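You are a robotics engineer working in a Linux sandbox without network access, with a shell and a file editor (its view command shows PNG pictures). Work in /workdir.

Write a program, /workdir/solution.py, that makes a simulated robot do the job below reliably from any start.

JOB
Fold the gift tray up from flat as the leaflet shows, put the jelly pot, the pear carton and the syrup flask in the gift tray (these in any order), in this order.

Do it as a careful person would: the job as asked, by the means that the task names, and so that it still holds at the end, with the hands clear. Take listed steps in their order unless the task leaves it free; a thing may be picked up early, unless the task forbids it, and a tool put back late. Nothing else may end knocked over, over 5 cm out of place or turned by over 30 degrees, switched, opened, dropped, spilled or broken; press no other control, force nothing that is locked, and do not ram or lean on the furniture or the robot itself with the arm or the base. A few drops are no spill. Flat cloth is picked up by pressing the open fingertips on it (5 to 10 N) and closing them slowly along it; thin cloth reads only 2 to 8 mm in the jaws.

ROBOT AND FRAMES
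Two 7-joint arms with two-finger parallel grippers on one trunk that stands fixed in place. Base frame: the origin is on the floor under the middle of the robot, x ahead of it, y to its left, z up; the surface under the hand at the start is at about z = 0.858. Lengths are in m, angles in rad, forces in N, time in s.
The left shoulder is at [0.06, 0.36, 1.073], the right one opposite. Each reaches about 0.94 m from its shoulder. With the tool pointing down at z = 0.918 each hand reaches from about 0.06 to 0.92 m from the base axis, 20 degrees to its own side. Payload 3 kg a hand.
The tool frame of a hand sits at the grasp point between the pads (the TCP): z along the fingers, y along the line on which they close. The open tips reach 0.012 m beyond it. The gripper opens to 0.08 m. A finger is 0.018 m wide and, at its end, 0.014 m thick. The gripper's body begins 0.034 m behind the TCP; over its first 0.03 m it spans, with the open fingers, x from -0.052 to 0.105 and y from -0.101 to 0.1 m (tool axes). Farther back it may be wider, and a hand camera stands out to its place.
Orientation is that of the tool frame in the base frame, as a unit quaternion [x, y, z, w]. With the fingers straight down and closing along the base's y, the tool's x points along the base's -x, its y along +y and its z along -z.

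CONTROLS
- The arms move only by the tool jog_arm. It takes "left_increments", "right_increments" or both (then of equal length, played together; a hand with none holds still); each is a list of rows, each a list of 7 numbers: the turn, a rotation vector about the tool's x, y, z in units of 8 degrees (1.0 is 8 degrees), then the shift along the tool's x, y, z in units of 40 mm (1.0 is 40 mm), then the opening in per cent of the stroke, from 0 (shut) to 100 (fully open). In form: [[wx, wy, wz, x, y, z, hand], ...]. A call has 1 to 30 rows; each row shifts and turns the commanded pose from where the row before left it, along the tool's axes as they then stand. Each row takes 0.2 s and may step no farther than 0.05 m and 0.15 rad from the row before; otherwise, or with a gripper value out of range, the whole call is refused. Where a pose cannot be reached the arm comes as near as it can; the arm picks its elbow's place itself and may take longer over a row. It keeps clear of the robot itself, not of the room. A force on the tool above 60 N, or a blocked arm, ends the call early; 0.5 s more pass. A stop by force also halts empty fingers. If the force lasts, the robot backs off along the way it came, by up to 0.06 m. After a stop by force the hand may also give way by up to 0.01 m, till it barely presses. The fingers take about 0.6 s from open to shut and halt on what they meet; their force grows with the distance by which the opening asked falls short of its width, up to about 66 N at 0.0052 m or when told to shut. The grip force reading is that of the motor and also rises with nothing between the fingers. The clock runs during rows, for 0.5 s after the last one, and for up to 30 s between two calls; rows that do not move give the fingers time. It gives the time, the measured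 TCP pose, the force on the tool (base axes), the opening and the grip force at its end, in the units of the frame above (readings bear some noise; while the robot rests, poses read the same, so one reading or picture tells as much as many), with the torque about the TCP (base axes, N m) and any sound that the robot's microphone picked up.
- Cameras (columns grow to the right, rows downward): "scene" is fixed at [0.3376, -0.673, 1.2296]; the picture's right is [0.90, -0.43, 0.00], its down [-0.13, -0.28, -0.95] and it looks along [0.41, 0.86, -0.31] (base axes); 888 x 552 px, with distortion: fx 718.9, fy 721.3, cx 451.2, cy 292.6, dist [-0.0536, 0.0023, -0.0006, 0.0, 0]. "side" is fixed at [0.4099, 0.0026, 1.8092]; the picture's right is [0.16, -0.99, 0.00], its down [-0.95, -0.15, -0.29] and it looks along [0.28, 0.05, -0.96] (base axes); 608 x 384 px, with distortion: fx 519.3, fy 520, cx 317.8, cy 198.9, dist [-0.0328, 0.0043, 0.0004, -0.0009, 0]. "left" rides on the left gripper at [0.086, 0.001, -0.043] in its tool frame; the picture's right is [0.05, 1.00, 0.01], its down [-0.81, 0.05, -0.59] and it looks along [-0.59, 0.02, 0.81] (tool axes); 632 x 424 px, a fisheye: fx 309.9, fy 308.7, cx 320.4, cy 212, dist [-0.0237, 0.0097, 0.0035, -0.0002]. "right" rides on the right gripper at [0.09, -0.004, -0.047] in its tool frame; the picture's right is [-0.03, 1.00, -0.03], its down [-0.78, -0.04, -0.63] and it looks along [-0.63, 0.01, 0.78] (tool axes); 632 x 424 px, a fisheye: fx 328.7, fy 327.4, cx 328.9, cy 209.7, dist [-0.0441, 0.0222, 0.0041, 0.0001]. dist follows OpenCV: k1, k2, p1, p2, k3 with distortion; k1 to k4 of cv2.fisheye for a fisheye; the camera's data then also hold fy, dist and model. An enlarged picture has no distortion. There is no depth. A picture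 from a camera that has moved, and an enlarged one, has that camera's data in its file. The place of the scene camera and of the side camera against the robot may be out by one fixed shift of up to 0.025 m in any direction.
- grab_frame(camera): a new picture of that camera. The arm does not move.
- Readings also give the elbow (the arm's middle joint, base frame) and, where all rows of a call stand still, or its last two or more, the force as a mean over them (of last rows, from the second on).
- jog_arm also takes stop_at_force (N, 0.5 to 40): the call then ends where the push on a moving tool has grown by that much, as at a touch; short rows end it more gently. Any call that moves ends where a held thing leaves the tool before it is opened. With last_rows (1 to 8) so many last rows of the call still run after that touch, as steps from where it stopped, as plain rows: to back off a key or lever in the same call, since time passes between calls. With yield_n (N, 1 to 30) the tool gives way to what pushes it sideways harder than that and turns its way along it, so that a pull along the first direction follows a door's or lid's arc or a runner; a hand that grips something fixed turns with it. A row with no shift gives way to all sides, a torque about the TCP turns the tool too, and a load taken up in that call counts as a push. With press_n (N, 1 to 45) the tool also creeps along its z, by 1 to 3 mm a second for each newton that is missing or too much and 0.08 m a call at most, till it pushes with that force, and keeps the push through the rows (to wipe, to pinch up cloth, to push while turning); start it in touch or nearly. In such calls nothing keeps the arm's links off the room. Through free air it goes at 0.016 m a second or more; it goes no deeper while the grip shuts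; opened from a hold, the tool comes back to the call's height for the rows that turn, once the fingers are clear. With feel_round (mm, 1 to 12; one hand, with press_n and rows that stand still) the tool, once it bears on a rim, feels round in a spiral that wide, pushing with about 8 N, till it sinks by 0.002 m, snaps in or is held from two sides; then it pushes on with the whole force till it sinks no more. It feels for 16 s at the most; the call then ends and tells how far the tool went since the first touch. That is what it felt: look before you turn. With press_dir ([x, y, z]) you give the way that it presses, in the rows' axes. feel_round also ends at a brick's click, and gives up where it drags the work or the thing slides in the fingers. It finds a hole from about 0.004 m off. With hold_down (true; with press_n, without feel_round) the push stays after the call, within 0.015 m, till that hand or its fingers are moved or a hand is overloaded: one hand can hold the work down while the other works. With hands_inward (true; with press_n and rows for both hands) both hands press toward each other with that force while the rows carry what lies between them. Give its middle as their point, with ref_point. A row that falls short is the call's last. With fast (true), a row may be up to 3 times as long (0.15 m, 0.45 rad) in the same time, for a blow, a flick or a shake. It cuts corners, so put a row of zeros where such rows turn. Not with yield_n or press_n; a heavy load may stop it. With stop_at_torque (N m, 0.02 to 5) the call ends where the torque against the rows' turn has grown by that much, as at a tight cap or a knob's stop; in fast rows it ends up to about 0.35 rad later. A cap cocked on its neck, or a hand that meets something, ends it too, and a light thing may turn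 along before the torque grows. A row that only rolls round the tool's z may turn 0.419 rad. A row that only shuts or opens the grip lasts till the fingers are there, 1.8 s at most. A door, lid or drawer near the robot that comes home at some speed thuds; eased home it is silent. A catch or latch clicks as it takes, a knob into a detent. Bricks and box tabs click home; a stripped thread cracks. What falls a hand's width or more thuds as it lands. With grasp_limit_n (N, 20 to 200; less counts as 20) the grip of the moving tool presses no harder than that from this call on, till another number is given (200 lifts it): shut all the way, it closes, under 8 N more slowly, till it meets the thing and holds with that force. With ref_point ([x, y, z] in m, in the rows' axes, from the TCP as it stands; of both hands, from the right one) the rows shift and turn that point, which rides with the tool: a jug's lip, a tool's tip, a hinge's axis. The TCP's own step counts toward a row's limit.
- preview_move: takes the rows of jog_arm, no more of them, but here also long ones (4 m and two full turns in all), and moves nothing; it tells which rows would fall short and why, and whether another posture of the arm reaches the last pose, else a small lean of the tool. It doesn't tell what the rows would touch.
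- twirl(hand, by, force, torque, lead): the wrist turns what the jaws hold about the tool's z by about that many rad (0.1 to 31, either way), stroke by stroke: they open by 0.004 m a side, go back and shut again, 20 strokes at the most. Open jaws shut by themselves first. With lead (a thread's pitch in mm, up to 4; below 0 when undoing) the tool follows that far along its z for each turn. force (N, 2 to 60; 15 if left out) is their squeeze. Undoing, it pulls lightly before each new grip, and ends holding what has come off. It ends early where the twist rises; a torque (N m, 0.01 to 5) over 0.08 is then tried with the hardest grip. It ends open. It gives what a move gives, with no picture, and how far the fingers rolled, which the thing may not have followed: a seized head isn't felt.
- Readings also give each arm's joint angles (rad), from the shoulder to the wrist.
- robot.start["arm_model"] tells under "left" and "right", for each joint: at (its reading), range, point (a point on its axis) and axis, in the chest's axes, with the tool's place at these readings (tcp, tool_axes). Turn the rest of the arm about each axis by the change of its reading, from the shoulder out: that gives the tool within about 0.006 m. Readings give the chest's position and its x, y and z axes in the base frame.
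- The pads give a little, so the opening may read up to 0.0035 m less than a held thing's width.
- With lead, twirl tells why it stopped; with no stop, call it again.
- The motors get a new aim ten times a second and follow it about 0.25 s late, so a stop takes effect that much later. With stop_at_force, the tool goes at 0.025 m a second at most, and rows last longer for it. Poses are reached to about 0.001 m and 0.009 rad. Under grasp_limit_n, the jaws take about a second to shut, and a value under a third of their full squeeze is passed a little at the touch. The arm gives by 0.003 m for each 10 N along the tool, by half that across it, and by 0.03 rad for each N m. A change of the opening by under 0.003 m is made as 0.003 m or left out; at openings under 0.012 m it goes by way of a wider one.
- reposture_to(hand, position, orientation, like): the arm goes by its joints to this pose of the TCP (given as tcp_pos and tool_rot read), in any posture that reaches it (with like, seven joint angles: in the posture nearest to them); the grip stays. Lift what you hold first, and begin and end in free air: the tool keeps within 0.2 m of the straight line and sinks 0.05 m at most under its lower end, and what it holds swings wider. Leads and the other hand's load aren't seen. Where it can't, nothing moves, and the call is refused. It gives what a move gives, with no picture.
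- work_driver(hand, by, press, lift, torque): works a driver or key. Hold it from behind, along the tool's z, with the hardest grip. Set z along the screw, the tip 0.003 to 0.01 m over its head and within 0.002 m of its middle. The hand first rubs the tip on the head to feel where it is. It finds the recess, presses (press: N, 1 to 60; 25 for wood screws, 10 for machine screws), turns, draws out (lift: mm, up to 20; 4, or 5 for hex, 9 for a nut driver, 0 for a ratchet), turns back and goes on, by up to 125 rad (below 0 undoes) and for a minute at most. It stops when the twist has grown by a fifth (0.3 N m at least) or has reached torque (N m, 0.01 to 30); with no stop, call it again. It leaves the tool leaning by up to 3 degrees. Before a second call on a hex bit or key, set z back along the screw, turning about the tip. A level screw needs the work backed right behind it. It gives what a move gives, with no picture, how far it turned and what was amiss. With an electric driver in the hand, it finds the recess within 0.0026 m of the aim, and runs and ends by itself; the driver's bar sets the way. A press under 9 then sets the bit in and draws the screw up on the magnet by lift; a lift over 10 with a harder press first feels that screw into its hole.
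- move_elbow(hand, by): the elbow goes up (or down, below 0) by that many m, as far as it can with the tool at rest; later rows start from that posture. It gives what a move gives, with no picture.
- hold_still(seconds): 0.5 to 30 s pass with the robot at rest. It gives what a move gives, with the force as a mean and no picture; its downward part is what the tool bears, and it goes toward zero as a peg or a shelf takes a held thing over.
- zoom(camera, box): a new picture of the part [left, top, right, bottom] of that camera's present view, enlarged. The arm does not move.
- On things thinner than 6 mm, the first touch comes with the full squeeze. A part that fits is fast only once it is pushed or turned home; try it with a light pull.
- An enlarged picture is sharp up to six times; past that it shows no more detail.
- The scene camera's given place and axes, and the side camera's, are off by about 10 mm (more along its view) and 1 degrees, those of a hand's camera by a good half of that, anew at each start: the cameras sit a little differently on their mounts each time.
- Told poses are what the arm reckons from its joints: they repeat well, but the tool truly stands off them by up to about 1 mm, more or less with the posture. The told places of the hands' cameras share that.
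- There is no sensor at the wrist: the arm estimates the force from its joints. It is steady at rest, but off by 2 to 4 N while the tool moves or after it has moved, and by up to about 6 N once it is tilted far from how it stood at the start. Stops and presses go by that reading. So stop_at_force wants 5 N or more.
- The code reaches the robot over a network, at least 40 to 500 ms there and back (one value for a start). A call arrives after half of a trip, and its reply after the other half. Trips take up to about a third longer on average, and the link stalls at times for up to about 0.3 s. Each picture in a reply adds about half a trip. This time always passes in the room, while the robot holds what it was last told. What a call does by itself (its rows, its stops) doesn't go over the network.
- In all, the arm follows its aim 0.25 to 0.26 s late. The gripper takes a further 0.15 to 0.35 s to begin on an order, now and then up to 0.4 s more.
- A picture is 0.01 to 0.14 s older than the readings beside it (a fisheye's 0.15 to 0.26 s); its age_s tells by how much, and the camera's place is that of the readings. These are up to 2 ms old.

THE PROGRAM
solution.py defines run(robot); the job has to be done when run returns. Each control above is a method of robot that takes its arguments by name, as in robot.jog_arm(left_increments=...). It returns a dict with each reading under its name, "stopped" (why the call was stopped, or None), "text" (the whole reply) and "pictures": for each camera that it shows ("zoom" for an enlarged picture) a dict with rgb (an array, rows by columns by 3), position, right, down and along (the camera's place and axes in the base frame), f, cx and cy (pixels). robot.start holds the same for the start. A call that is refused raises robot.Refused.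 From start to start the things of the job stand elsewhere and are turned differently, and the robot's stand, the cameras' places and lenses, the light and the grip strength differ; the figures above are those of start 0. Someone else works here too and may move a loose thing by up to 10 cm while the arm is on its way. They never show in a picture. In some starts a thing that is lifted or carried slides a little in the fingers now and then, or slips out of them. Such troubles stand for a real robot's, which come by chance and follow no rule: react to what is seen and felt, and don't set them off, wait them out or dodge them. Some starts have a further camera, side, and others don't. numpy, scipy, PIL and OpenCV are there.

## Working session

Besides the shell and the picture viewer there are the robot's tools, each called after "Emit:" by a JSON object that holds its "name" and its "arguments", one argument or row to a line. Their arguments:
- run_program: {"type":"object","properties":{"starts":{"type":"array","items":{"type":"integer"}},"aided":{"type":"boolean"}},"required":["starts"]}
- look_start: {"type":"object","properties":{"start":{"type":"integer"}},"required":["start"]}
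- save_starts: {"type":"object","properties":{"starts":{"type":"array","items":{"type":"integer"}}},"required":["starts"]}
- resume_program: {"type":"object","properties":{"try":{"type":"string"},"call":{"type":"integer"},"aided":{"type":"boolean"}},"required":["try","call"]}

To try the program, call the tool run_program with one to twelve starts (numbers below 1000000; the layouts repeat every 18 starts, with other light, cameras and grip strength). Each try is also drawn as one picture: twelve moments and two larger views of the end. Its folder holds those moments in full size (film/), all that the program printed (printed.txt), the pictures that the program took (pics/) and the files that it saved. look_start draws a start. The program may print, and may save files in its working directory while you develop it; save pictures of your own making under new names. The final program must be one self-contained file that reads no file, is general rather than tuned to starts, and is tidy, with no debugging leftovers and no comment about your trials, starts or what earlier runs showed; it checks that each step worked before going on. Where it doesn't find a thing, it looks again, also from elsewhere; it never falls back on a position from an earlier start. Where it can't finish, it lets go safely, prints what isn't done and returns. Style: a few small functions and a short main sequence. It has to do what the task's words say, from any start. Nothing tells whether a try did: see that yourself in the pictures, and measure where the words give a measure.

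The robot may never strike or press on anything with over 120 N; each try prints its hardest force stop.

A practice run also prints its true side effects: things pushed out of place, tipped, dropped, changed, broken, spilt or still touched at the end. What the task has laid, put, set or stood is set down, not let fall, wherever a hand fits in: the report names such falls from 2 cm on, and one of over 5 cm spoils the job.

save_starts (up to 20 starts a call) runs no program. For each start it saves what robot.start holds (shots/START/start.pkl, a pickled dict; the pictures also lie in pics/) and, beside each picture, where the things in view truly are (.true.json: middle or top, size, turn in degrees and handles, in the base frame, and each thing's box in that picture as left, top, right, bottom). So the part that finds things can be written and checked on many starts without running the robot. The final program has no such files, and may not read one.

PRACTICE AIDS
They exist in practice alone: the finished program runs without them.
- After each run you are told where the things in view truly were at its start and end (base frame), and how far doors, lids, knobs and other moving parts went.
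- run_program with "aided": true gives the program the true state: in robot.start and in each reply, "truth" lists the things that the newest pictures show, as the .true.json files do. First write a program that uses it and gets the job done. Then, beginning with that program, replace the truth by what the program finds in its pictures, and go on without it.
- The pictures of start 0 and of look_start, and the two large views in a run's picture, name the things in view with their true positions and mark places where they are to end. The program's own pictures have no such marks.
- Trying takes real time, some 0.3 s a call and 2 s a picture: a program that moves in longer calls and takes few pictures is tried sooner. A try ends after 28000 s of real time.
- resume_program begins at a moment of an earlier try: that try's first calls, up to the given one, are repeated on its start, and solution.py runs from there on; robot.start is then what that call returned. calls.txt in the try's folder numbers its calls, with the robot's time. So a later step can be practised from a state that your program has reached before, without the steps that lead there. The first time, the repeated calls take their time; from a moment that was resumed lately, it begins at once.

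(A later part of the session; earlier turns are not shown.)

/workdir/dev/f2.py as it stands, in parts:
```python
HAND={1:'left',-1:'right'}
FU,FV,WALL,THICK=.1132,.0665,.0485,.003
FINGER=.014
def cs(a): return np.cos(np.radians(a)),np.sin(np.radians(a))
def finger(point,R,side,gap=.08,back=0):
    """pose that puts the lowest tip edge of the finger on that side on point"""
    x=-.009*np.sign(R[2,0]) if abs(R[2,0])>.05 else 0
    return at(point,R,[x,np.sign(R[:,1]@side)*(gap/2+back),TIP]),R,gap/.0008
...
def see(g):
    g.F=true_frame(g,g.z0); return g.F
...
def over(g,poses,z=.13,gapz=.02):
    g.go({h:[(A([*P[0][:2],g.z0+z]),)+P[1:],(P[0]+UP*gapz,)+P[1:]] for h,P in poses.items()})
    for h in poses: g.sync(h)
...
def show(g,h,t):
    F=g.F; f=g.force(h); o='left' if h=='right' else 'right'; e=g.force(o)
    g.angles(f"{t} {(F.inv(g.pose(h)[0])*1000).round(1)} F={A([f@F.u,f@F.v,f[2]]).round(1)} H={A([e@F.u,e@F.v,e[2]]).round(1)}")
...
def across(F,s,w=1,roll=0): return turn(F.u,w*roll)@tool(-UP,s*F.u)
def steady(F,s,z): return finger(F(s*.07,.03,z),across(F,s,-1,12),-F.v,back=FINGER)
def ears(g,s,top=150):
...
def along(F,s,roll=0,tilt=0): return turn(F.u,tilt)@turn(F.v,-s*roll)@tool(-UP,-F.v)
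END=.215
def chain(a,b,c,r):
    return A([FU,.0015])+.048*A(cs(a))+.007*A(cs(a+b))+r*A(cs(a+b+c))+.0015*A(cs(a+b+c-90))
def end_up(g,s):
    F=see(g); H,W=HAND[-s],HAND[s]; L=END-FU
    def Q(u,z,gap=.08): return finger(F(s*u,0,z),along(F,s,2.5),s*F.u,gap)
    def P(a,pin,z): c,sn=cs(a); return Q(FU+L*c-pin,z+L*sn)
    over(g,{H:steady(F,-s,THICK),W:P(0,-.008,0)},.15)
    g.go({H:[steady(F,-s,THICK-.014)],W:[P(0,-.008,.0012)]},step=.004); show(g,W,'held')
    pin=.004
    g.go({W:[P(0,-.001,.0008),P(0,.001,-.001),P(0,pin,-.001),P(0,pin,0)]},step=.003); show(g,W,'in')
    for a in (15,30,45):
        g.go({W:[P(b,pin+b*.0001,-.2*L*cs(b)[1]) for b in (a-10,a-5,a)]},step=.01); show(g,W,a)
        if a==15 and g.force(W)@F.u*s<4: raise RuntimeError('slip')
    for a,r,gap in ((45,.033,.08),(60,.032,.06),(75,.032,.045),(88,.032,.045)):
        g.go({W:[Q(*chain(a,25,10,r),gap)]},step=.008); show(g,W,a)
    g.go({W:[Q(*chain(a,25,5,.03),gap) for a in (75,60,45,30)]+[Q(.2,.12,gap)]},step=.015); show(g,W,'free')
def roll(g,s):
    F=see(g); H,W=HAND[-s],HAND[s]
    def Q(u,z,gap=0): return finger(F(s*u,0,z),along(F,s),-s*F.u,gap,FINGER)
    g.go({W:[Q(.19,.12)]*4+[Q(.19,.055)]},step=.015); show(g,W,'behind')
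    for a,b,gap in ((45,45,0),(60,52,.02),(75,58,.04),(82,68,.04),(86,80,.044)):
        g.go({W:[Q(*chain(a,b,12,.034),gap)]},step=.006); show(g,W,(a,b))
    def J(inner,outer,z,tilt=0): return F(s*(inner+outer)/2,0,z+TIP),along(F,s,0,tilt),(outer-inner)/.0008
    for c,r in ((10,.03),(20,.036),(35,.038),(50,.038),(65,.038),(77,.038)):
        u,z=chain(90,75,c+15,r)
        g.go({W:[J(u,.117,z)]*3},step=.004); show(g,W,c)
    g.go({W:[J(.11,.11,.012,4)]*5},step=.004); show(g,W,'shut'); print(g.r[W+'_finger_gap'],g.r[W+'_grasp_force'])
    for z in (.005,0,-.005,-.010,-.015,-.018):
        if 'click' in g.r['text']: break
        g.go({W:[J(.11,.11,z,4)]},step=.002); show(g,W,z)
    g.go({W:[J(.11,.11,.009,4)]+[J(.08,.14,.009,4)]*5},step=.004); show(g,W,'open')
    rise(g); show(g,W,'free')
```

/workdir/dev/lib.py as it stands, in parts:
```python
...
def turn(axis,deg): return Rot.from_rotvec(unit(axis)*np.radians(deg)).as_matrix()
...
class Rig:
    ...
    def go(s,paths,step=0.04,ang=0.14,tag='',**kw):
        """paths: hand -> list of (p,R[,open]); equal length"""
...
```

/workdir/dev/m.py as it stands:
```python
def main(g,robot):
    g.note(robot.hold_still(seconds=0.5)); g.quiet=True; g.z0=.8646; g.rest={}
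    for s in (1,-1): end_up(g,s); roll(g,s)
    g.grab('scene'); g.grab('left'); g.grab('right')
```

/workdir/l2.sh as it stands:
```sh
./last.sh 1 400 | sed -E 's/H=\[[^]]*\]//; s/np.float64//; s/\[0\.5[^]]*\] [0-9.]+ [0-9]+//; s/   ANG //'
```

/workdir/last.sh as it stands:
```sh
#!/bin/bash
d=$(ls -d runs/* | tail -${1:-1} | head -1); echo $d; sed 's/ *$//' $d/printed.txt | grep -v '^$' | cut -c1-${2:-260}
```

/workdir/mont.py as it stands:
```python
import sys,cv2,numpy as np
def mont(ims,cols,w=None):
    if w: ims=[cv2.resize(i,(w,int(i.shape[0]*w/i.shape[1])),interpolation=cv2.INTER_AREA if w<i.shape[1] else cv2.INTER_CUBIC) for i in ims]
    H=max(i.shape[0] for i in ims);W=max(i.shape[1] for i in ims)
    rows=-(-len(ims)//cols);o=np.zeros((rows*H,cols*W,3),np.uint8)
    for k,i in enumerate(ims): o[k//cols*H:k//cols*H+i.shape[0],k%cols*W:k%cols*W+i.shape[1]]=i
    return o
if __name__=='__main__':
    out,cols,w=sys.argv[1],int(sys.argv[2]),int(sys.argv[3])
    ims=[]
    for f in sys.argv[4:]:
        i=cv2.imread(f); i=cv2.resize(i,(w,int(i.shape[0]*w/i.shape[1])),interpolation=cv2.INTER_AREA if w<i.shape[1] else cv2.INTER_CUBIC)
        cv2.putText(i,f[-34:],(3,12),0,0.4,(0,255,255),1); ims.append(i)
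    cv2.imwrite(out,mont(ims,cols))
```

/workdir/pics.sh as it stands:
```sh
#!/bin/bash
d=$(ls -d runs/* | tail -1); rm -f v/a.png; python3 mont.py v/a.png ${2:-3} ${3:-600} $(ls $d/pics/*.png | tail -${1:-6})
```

```bash
cd /workdir && ./l2.sh; ./pics.sh 3 3 600
```

```text
runs/048_start8
held [184.7  -0.4  14.8] F=[0.6 0.1 1.8]   bw=87 fw=85 lbe=77 lfe=76 rbe=79 rfe=80
in [174.2   0.5  14.4] F=[7.9 0.5 2.1]   bw=87 fw=85 lbe=77 lfe=76 rbe=90 rfe=90
15 [170.8   0.2  35.8] F=[10.6  0.4  1.2]   bw=87 fw=85 lbe=77 lfe=76 rbe=86 rfe=85 riw=8.0 row=4.5 rwt=8.4
30 [157.5   0.1  55.4] F=[ 6.5 -0.9  0.9]   bw=87 fw=85 lbe=77 lfe=76 rbe=80 rfe=76 riw=16 row=3.1 rwt=30
45 [138.2  -0.1  71.7] F=[2.4 0.3 0.4]   bw=87 fw=85 lbe=77 lfe=76 rbe=79 rfe=76 riw=1.0 rwt=16
45 [117.9   0.4  88.2] F=[ 0.3  0.9 -0.2]   bw=87 fw=85 lbe=77 lfe=76 rbe=79 rfe=76 riw=1.0 rwt=16
60 [107.6   0.4  96.5] F=[1.4 0.9 0.5]   bw=87 fw=85 lbe=77 lfe=76 rbe=79 rfe=76 riw=1.0 rwt=16
75 [93.   0.3 99.2] F=[ 1.3 -0.7 -0.7]   bw=87 fw=85 lbe=77 lfe=76 rbe=79 rfe=76 riw=1.0 rwt=16
88 [74.9 -0.3 96.6] F=[ 0.2 -0.6  1.2]   bw=87 fw=85 lbe=77 lfe=76 rbe=79 rfe=76 riw=1.0 rwt=16
free [178.1  -0.2 133.4] F=[-1.1 -1.8  0.4]   bw=87 fw=85 lbe=77 lfe=76 rbe=79 rfe=76 riw=1.0 rwt=16
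behind [204.4   0.4  67.3] F=[0.3 0.6 2.4]   bw=87 fw=85 lbe=77 lfe=76 rbe=79 rfe=76 riw=1.0 rwt=16
(45, 45) [155.6   0.5  88.1] F=[ 1.8 -0.7  0.5]   bw=87 fw=85 lbe=77 lfe=76 rbe=79 rfe=76 riw=1.0 rwt=16
(60, 52) [140.8   0.3  90.3] F=[ 1.1 -0.1  0.9]   bw=87 fw=85 lbe=77 lfe=76 rbe=79 rfe=76 riw=1.0 rwt=16
(75, 58) [127.8   0.6  85.8] F=[ 2.  -0.1  1.5]   bw=87 fw=85 lbe=77 lfe=76 rbe=79 rfe=76 riw=1.0 rwt=16
(82, 68) [116.    0.9  76.2] F=[ 2.  -0.1  1.3]   bw=87 fw=85 lbe=77 lfe=76 rbe=79 rfe=76 riw=1.0 rwt=16
(86, 80) [112.1   0.6  65.7] F=[ 0.6 -0.2  2.6]   bw=87 fw=85 lbe=77 lfe=76 rbe=79 rfe=76 riw=1.0 rwt=16
10 [97.2  0.5 59.3] F=[ 1.3 -0.1  1.6]   bw=87 fw=85 lbe=77 lfe=76 rbe=79 rfe=76 riw=1.0 rwt=16
20 [95.   0.1 53. ] F=[0.6 0.5 2.4]   bw=87 fw=85 lbe=77 lfe=76 rbe=79 rfe=76 riw=1.0 rwt=16
35 [96.9  0.7 46. ] F=[ 1.9 -0.6  8.7]   bw=88 fw=87 lbe=77 lfe=76 rbe=78 rfe=74 riw=1.0 rwt=16
50 [101.7   1.7  42.2] F=[ 7.  -1.6 16.1]   bw=92 fw=90 lbe=77 lfe=76 rbe=75 rfe=71 riw=1.0 rwt=16
65 [104.6   0.9  39.4] F=[ 4.8 -5.8 22.7]   bw=92 fw=91 lbe=77 lfe=76 rbe=75 rfe=68 riw=1.0 rwt=16
77 [110.4   1.9  38.2] F=[ 9.6 -5.4 26.7]   bw=92 fw=92 lbe=77 lfe=76 rbe=73 rfe=66 riw=1.0 rwt=16
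shut [110.2   0.6  24.8] F=[0.8 1.3 1.8]   bw=92 fw=91 lbe=77 lfe=76 rbe=79 rfe=64 riw=1.0 rwt=16
0.0 16.1
0.005 [109.7   0.3  18.4] F=[0.5 1.5 2.8]   bw=92 fw=91 lbe=77 lfe=76 rbe=79 rfe=64 riw=1.0 rwt=16
0 [109.8   0.3  15.5] F=[-0.9 -0.9  8.7]   bw=92 fw=91 lbe=77 lfe=76 rbe=79 rfe=64 riw=1.0 rwt=16
-0.005 [109.8   0.3  15.3] F=[ 0.1 -5.9 20.8]   bw=92 fw=91 lbe=77 lfe=76 rbe=79 rfe=64 riw=1.0 rwt=16
-0.01 [109.8   0.3  15.2] F=[  3.3 -11.1  32.9]   bw=92 fw=91 lbe=77 lfe=76 rbe=79 rfe=64 riw=1.0 rwt=16
-0.015 [109.8   0.4  15.1] F=[  4.  -15.5  44.9]   bw=92 fw=91 lbe=77 lfe=76 rbe=79 rfe=64 riw=1.0 rwt=16
-0.018 [109.8   0.5  15.1] F=[  4.7 -18.2  52.2]   bw=92 fw=91 lbe=77 lfe=76 rbe=79 rfe=64 riw=1.0 rwt=16
open [110.6   0.1  21.4] F=[ 1.  -1.1  1.2]   bw=87 fw=91 lbe=77 lfe=76 rbe=76 rfe=56 riw=1.0 rwt=16
free [110.4  -0.7 130.3] F=[ 0.4 -0.3  0.3]   bw=87 fw=90 lbe=77 lfe=76 rbe=76 rfe=59 riw=1.0 rwt=16
held [-183.5   -0.3   15. ] F=[ 0.9  2.3 -0.1]   bw=87 fw=90 lbe=80 lfe=79 rbe=76 rfe=59 riw=1.0 rwt=16
in [-174.2   -0.1   14.8] F=[-8.4  0.   3.9]   bw=87 fw=90 lbe=90 lfe=89 rbe=76 rfe=59 riw=1.0 rwt=16
15 [-170.9    0.4   34.8] F=[-12.7  -1.8   1.4]   bw=87 fw=88 lbe=86 lfe=86 liw=9.6 low=2.1 lwt=9.8 rbe=76 rfe=59 riw=1.0 rwt=16
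30 [-156.2    0.4   55.1] F=[-5.7 -0.3  3.3]   bw=87 fw=87 lbe=78 lfe=76 liw=20 lwt=32 rbe=76 rfe=59 riw=1.0 rwt=16
45 [-137.4    0.2   70.9] F=[-0.9 -0.4 -1.2]   bw=87 fw=87 lbe=77 lfe=76 liw=4.1 lwt=17 rbe=76 rfe=59 riw=1.0 rwt=16
45 [-116.6    0.    88.1] F=[-0.4  1.   0.4]   bw=87 fw=87 lbe=77 lfe=76 liw=4.1 lwt=17 rbe=76 rfe=59 riw=1.0 rwt=16
60 [-106.2    0.    94.9] F=[ 0.3  1.9 -0.4]   bw=87 fw=87 lbe=77 lfe=76 liw=4.1 lwt=17 rbe=76 rfe=59 riw=1.0 rwt=16
75 [-92.6   0.3  98.2] F=[ 1.1 -0.6 -0.9]   bw=87 fw=87 lbe=77 lfe=76 liw=4.1 lwt=17 rbe=76 rfe=59 riw=1.0 rwt=16
[264.0]  right n=3 p=[-79.6   0.2  96.5] e=[ 0.3 -5.6 -0. ] 0.4deg F=[ 2.9 -1.5 -1.2] gap=0.045 gf=0.0  right hand out of reach, approached as far as the arm can: row 3 (row 3: the arm would meet the other arm; short by 0.006 m and 0.0 rad)
ERR reach
                                                                                                                                                                                                                                                                                                                                                                                                                ls: cannot access 'runs/048_start8/pics/*.png': No such file or directory
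Traceback (most recent call last):
  File "/workdir/mont.py", line 14, in <module>
    cv2.imwrite(out,mont(ims,cols))
                    ~~~~^^^^^^^^^^
  File "/workdir/mont.py", line 4, in mont
    H=max(i.shape[0] for i in ims);W=max(i.shape[1] for i in ims)
ValueError: max() iterable argument is empty
```

```bash
cd /workdir && python3 - <<'EOF'
s=open('dev/f2.py').read()
i=s.index('def end_up('); j=s.index('def roll(')
s=s[:i]+'''def end_up(g,s):
    F=see(g); H,W=HAND[-s],HAND[s]; L=END-FU
    def Q(u,z,gap=.08): return finger(F(s*u,0,z),along(F,s,2.5),s*F.u,gap)
    def P(a,pin,z): c,sn=cs(a); return Q(FU+L*c-pin,z+L*sn)
    over(g,{H:steady(F,-s,THICK,10),W:P(0,-.008,0)},.15)
    g.go({H:[steady(F,-s,THICK-.014,10)],W:[P(0,-.008,.0012)]},step=.004); show(g,W,'held')
    pin=.004
    g.go({W:[P(0,-.001,.0008),P(0,.001,-.001),P(0,pin,-.001),P(0,pin,0)]},step=.003); show(g,W,'in')
    g.go({W:[P(b,pin+b*.0001,-.2*L*cs(b)[1]) for b in range(5,31,5)]},step=.01); show(g,W,30)
    g.go({W:[Q(.205,.03),Q(.222,.015),Q(.222,.004,.06),Q(.222,.003,.06)]},step=.008); show(g,W,'set')
    def B(a,b,gap=.06):
        e,t=chain(a,b,10,.047),chain(a,b,10,.032); return Q(max(e[0],t[0])-.002,min(e[1]-.014,t[1]),gap)
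    for a,b in ((0,18),(5,35),(20,45),(35,50),(50,52),(58,54)):
        g.go({W:[B(a,b)]},step=.008); show(g,W,a)
    g.go({W:[B(45,45),B(30,32),B(20,22),Q(.2,.12,.06)]},step=.015); show(g,W,'free')
'''+s[j:]
s=s.replace("def steady(F,s,z): return finger(F(s*.07,.03,z),across(F,s,-1,12),-F.v,back=FINGER)","def steady(F,s,z,lean=0): return finger(F(s*(.07+lean*.001),.03,z),turn(F.v,-s*lean)@across(F,s,-1,12),-F.v,back=FINGER)")
open('dev/f2.py','w').write(s)
EOF
cat dev/lib.py dev/f2.py dev/m.py > solution.py
```

```text
(no output)
```

Emit:
{"name": "resume_program", "arguments": {
  "try": "047_start8",
  "call": 79,
  "aided": true
}}

```text
start 8: the program ran to its end; ended at 281 s after 44 calls; force stops 7, the hardest at 88 N; side effects: gift tray is still touched; gift tray left inner is still touched; picture: runs/049_start8/film.png
truly, at the start (base frame, m): gift tray middle [0.597, 0.071, 0.866], turned 116.0 degrees; jelly pot middle [0.644, -0.24, 0.912], turned -103.0 degrees; gift tray inside top [0.593, 0.069, 0.867], turned 116.0 degrees; pear carton middle [0.558, -0.201, 0.921], turned 34.0 degrees; syrup flask middle [0.484, -0.155, 0.941], turned -6.0 degrees; hazelnut cup middle [0.523, -0.353, 0.902], turned -110.0 degrees; gift tray right back ear middle [0.456, 0.157, 0.866], turned to 0.0 degrees (shut 90.0, open 0.0); gift tray right outer wall middle [0.537, 0.195, 0.866], turned to 0.0 degrees (shut 90.0, open 0.0); gift tray right wall top middle [0.525, 0.219, 0.866], turned to 0.0 degrees (shut 90.0, open 0.0); gift tray back wall middle [0.515, 0.032, 0.866], turned to 0.0 degrees (shut 90.0, open 0.0); gift tray right inner wall middle [0.513, 0.244, 0.866], turned to 0.0 degrees (shut 90.0, open 0.0); gift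 tray right board middle [0.562, -0.196, 0.871], turned 65.0 degrees; gift tray right front ear middle [0.617, 0.235, 0.866], turned to 0.0 degrees (shut 90.0, open 0.0); gift tray front wall middle [0.679, 0.11, 0.866], turned to 0.0 degrees (shut 90.0, open 0.0); gift tray left back ear middle [0.577, -0.093, 0.866], turned to 0.0 degrees (shut 90.0, open 0.0); gift tray left outer wall middle [0.657, -0.053, 0.866], turned to 0.0 degrees (shut 90.0, open 0.0)
truly, at the end (base frame, m): gift tray middle [0.542, 0.186, 0.866], turned 89.0 degrees; jelly pot middle [0.644, -0.24, 0.912], turned -103.0 degrees; gift tray inside top [0.538, 0.186, 0.867], turned 89.0 degrees; pear carton middle [0.558, -0.201, 0.921], turned 34.0 degrees; syrup flask middle [0.484, -0.155, 0.941], turned -6.0 degrees; gift tray left inner wall middle [0.539, 0.031, 0.912], turned to 15.6 degrees (shut 90.0, open 0.0); gift tray right front ear middle [0.584, 0.299, 0.891], turned to 82.1 degrees (shut 90.0, open 0.0); gift tray left front ear middle [0.581, 0.065, 0.891], turned to 69.0 degrees (shut 90.0, open 0.0); gift tray left wall top middle [0.539, 0.027, 0.886], turned to 63.1 degrees (shut 90.0, open 0.0); gift tray left back ear middle [0.496, 0.064, 0.892], turned to 64.0 degrees (shut 90.0, open 0.0); gift tray left outer wall middle [0.539, 0.05, 0.874], turned to 20.0 degrees (shut 90.0, open 0.0); gift tray front wall middle [0.611, 0.185, 0.89], turned to 84.7 degrees (shut 90.0, open 0.0); gift tray right outer wall middle [0.545, 0.316, 0.884], turned to 47.2 degrees (shut 90.0, open 0.0); gift tray right inner wall middle [0.544, 0.31, 0.92], turned to 44.5 degrees (shut 90.0, open 0.0); gift tray right wall top middle [0.545, 0.331, 0.905], turned to 56.5 degrees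 (shut 90.0, open 0.0); gift tray right back ear middle [0.503, 0.302, 0.892], turned to 80.2 degrees (shut 90.0, open 0.0)
truly, parts that move: gift tray right back ear turns from 90 (shut) to 0 (open) degrees: 0 at the start, 0 to 95.7 on the way, 80.2 at the end; gift tray right outer wall turns from 90 (shut) to 0 (open) degrees: 0 at the start, 0 to 91 on the way, 47.2 at the end; gift tray right wall top turns from 90 (shut) to 0 (open) degrees: 0 at the start, 0 to 98.2 on the way, 56.5 at the end; gift tray back wall turns from 90 (shut) to 0 (open) degrees: 0 at the start, 0 to 86.6 on the way, 86.4 at the end; gift tray right inner wall turns from 90 (shut) to 0 (open) degrees: 0 at the start, 0 to 79.6 on the way, 44.5 at the end; gift tray right front ear turns from 90 (shut) to 0 (open) degrees: 0 at the start, 0 to 102.5 on the way, 82.1 at the end; gift tray front wall turns from 90 (shut) to 0 (open) degrees: 0 at the start, 0 to 89.3 on the way, 84.7 at the end; gift tray left back ear turns from 90 (shut) to 0 (open) degrees: 0 at the start, 0 to 90.4 on the way, 64 at the end
                                                                                                                                                                                                                                                                                                                                                                                                                                                                                                                                                                                                                                                                                                                                                                                                                                                                                                                                                                                                                                                                                                                                                                                                                                                                                                                                     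                                                                                                                                                                                                                                                                                                                                                                                                                                                                                                                                                                                                                                                                                                                                                                                                                                                                                                                                                                                                                                                                                                                                                                                                                                                             .
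```

```bash
cd /workdir && ./l2.sh; ./pics.sh 3 3 600
```

```text
runs/049_start8
held [184.7  -0.8  14.8] F=[ 1.9 -1.9  3.9]   bw=87 fw=89 lbe=77 lfe=76 rbe=79 rfe=76
in [174.8  -1.   14.8] F=[ 9.8 -5.3  4.5]   bw=87 fw=89 lbe=77 lfe=76 rbe=90 rfe=85
30 [157.7  -0.8  55.4] F=[ 6.9 -2.8  1.8]   bw=87 fw=88 lbe=77 lfe=76 rbe=80 rfe=76 riw=18 row=2.4 rwt=30
set [193.1  -0.2  16.3] F=[-0.7 -0.4  1.9]   bw=87 fw=89 lbe=77 lfe=76 rbe=62 rfe=75 riw=3.0 rwt=10.0
0 [182.1  -0.2  24.4] F=[ 8.5 -0.2  1.2]   bw=87 fw=89 lbe=77 lfe=76 rbe=67 rfe=75 riw=4.4 rwt=12
5 [169.9  -0.6  47.1] F=[ 7.7 -2.8  4. ]   bw=87 fw=89 lbe=77 lfe=76 rbe=75 rfe=75 riw=17 rwt=30
20 [145.   -0.8  69. ] F=[ 3.5 -0.2  1. ]   bw=87 fw=89 lbe=77 lfe=76 rbe=76 rfe=75 riw=18 row=8.5 rwt=53
35 [121.6  -0.7  81.6] F=[ 2.7 -2.1  0.7]   bw=87 fw=87 lbe=77 lfe=76 rbe=77 rfe=76 riw=17 row=22 rwt=63
50 [101.3  -0.7  89.3] F=[ 1.6 -2.8  1.4]   bw=84 fw=84 lbe=77 lfe=76 rbe=79 rfe=78 riw=15 row=38 rwt=65
58 [89.9  0.2 89.3] F=[ 2.3 -2.1  3.1]   bw=84 fw=82 lbe=77 lfe=76 rbe=80 rfe=79 riw=15 row=45 rwt=68
free [170.8   0.4 133.2] F=[ 0.4 -0.3  1.9]   bw=84 fw=82 lbe=77 lfe=76 rbe=79 rfe=76 riw=6.4 row=18 rwt=34
behind [204.2   0.1  67.4] F=[1.3 0.8 3.1]   bw=84 fw=82 lbe=77 lfe=76 rbe=79 rfe=76 riw=6.4 row=18 rwt=34
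(45, 45) [155.9   0.2  87.8] F=[2.6 0.7 1.3]   bw=84 fw=82 lbe=77 lfe=76 rbe=79 rfe=76 riw=12 row=35 rwt=58
(60, 52) [141.7   0.1  91. ] F=[ 3.3 -0.4  0.5]   bw=84 fw=81 lbe=77 lfe=76 rbe=82 rfe=80 riw=13 row=50 rwt=63
(75, 58) [128.6   0.3  86.3] F=[2.6 1.5 3. ]   bw=84 fw=81 lbe=77 lfe=76 rbe=85 rfe=84 riw=14 row=65 rwt=68
(82, 68) [116.7   0.3  76.5] F=[ 2.7 -0.9  3.4]   bw=84 fw=81 lbe=77 lfe=76 rbe=86 rfe=86 riw=14 row=72 rwt=76
(86, 80) [111.5   0.5  67. ] F=[1.3 0.2 5.3]   bw=83 fw=82 lbe=77 lfe=76 rbe=87 rfe=90 riw=18 row=77 rwt=80
10 [97.5  0.7 60.8] F=[ 3.7 -2.1  3.7]   bw=84 fw=84 lbe=77 lfe=76 rbe=96 rfe=102 riw=14 row=91 rwt=81
20 [95.4  0.9 53.2] F=[2.2 0.7 5. ]   bw=85 fw=84 lbe=77 lfe=76 rbe=95 rfe=95 riw=18 row=91 rwt=87
35 [95.7  0.8 44.4] F=[1.1 0.5 6.2]   bw=86 fw=86 lbe=77 lfe=76 rbe=94 rfe=94 riw=23 row=91 rwt=96
50 [97.2  0.7 43.7] F=[-3.9 -2.5 19.5]   bw=86 fw=86 lbe=77 lfe=76 rbe=89 rfe=89 riw=26 row=89 rwt=98
65 [101.1   0.9  43.7] F=[-3.  -9.7 32.3]   bw=86 fw=86 lbe=77 lfe=76 rbe=89 rfe=89 riw=35 row=88 rwt=98
77 [104.9   1.   43.6] F=[ -2.5 -11.3  38.3]   bw=86 fw=86 lbe=77 lfe=76 rbe=89 rfe=89 riw=48 row=88 rwt=98
shut [107.4   1.   43.9] F=[ -2.7 -17.1  46.6]   bw=86 fw=86 lbe=77 lfe=76 rbe=89 rfe=89 riw=62 row=89 rwt=97
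0.016 19.8
[238.8]  left n=4 p=[107.3   2.8  44. ] e=[ 2.8 -2.8 27. ] 2.0deg F=[-1.8  0.5  6. ] gap=0.0156 gf=18.8 stopped in row 4 (left hand): the force on the tool passed its limit at 64 N (the readings are from after the stop); the commanded pose is now the measured one
0.005 [107.3   2.8  44. ] F=[ 0.5 -1.8  6. ]   bw=86 fw=86 lbe=77 lfe=76 rbe=90 rfe=90 riw=66 row=89 rwt=94
[242.2]  left n=17 p=[107.4   3.5  44.8] e=[ 3.5 -2.7 32.8] 2.1deg F=[-1.5  0.6  4.1] gap=0.0154 gf=18.1 stopped in row 14 (left hand): the force on the tool passed its limit at 64 N (the readings are from after the stop); the commanded pose is now the measured one
0 [107.4   3.5  44.8] F=[ 0.6 -1.5  4.1]   bw=86 fw=86 lbe=77 lfe=76 rbe=89 rfe=89 riw=68 row=89 rwt=92
[245.6]  left n=20 p=[107.4   4.6  43.9] e=[ 4.6 -2.7 36.9] 2.3deg F=[-2.9  0.   8.9] gap=0.015 gf=18.0 stopped in row 14 (left hand): the force on the tool passed its limit at 61 N (the readings are from after the stop); the commanded pose is now the measured one
-0.005 [107.4   4.6  43.9] F=[-0.  -2.9  8.9]   bw=86 fw=86 lbe=77 lfe=76 rbe=89 rfe=89 riw=71 row=89 rwt=91
[249.0]  left n=22 p=[107.7   6.2  44.2] e=[ 6.2 -2.4 42.2] 2.4deg F=[-1.5  0.6  8.9] gap=0.0148 gf=17.4 stopped in row 13 (left hand): the force on the tool passed its limit at 64 N (the readings are from after the stop); the commanded pose is now the measured one
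-0.01 [107.7   6.2  44.2] F=[ 0.6 -1.5  8.9]   bw=86 fw=86 lbe=77 lfe=76 rbe=90 rfe=90 riw=73 row=89 rwt=89
[252.3]  left n=24 p=[107.9   7.5  44.1] e=[ 7.5 -2.2 47.1] 2.6deg F=[-0.1  0.4  8. ] gap=0.0146 gf=16.3 stopped in row 13 (left hand): the force on the tool passed its limit at 62 N (the readings are from after the stop); the commanded pose is now the measured one
-0.015 [107.9   7.5  44.1] F=[ 0.4 -0.1  8. ]   bw=86 fw=86 lbe=77 lfe=76 rbe=90 rfe=90 riw=76 row=89 rwt=87
[255.7]  left n=26 p=[107.8   9.1  43.9] e=[ 9.1 -2.3 49.9] 2.8deg F=[-2.   1.1 11.5] gap=0.0144 gf=16.2 stopped in row 14 (left hand): the force on the tool passed its limit at 75 N (the readings are from after the stop); the commanded pose is now the measured one
-0.018 [107.8   9.1  43.9] F=[ 1.1 -2.  11.5]   bw=86 fw=86 lbe=77 lfe=76 rbe=90 rfe=90 riw=80 row=89 rwt=85
[258.4]  left n=12 p=[110.5  -0.7  18.9] e=[-0.7  0.5 -2.1] 0.3deg F=[-1.9  0.3  5.1] gap=0.0602 gf=0.2 stopped in row 8 (left hand): the force on the tool passed its limit at 88 N (the readings are from after the stop); the commanded pose is now the measured one
open [110.5  -0.7  18.9] F=[ 0.3 -1.9  5.1]   bw=86 fw=86 lbe=77 lfe=76 rbe=89 rfe=89 riw=55 row=86 rwt=80
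free [110.4  -0.9 129.5] F=[0.1 0.1 0.2]   bw=86 fw=86 lbe=77 lfe=76 low=0.9 rbe=84 rfe=84 riw=44 row=50 rwt=56
held [-184.4    0.1   15. ] F=[-1.1  0.2 -0.8]   bw=86 fw=86 lbe=80 lfe=80 low=0.9 rbe=84 rfe=84 riw=44 row=47 rwt=56
in [-174.2    0.6   14.5] F=[-5.2 -2.   3.6]   bw=86 fw=86 lbe=90 lfe=91 low=0.8 rbe=84 rfe=84 riw=44 row=47 rwt=56
30 [-157.4    0.4   54.6] F=[-5.5  0.3  2.2]   bw=86 fw=85 lbe=78 lfe=76 liw=16 low=2.9 lwt=31 rbe=84 rfe=83 riw=44 row=47 rwt=56
set [-192.5    0.3   16.2] F=[1.2 0.5 0.6]   bw=86 fw=85 lbe=62 lfe=69 liw=2.7 lwt=12 rbe=88 rfe=83 riw=44 row=47 rwt=56
0 [-181.6    0.5   23.8] F=[-5.   0.8  0.6]   bw=86 fw=85 lbe=62 lfe=69 liw=3.2 lwt=13 rbe=88 rfe=83 riw=44 row=47 rwt=56
5 [-169.3    0.6   45.6] F=[-7.7 -0.8  3.5]   bw=86 fw=85 lbe=62 lfe=69 liw=15 lwt=31 rbe=88 rfe=83 riw=44 row=47 rwt=56
20 [-144.2    0.3   68.9] F=[-3.5  0.8  1.4]   bw=86 fw=85 lbe=62 lfe=69 liw=16 low=9.0 lwt=54 rbe=85 rfe=83 riw=44 row=47 rwt=56
[280.5]  right n=4 p=[-124.3    0.2   79.8] e=[ 0.1 -3.9 -1.5] 0.2deg F=[ 2.  -1.8 -0.3] gap=0.0604 gf=1.4  right hand out of reach, approached as far as the arm can: row 4 (row 4: the arm would meet the other arm; short by 0.004 m and 0.0 rad)
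ERR reach
                                                                                                                                                                                                                                                                                                                                                                                                                ls: cannot access 'runs/049_start8/pics/*.png': No such file or directory
Traceback (most recent call last):
  File "/workdir/mont.py", line 14, in <module>
    cv2.imwrite(out,mont(ims,cols))
                    ~~~~^^^^^^^^^^
  File "/workdir/mont.py", line 4, in mont
    H=max(i.shape[0] for i in ims);W=max(i.shape[1] for i in ims)
ValueError: max() iterable argument is empty
```

```bash
cd /workdir && grep -ho "gf=[0-9.]*" runs/0*/printed.txt | sort -t= -k2 -n | tail -3; grep -l "gf=[3-9][0-9]" runs/*/printed.txt; python3 -c "
import cv2
i=cv2.imread('runs/049_start8/film.png'); print(i.shape); h=i.shape[0]; cv2.imwrite('v/a.png',i[int(h*.55):])"
```

```text
gf=23.8
gf=24.1
gf=24.3
(1000, 1280, 3)
```

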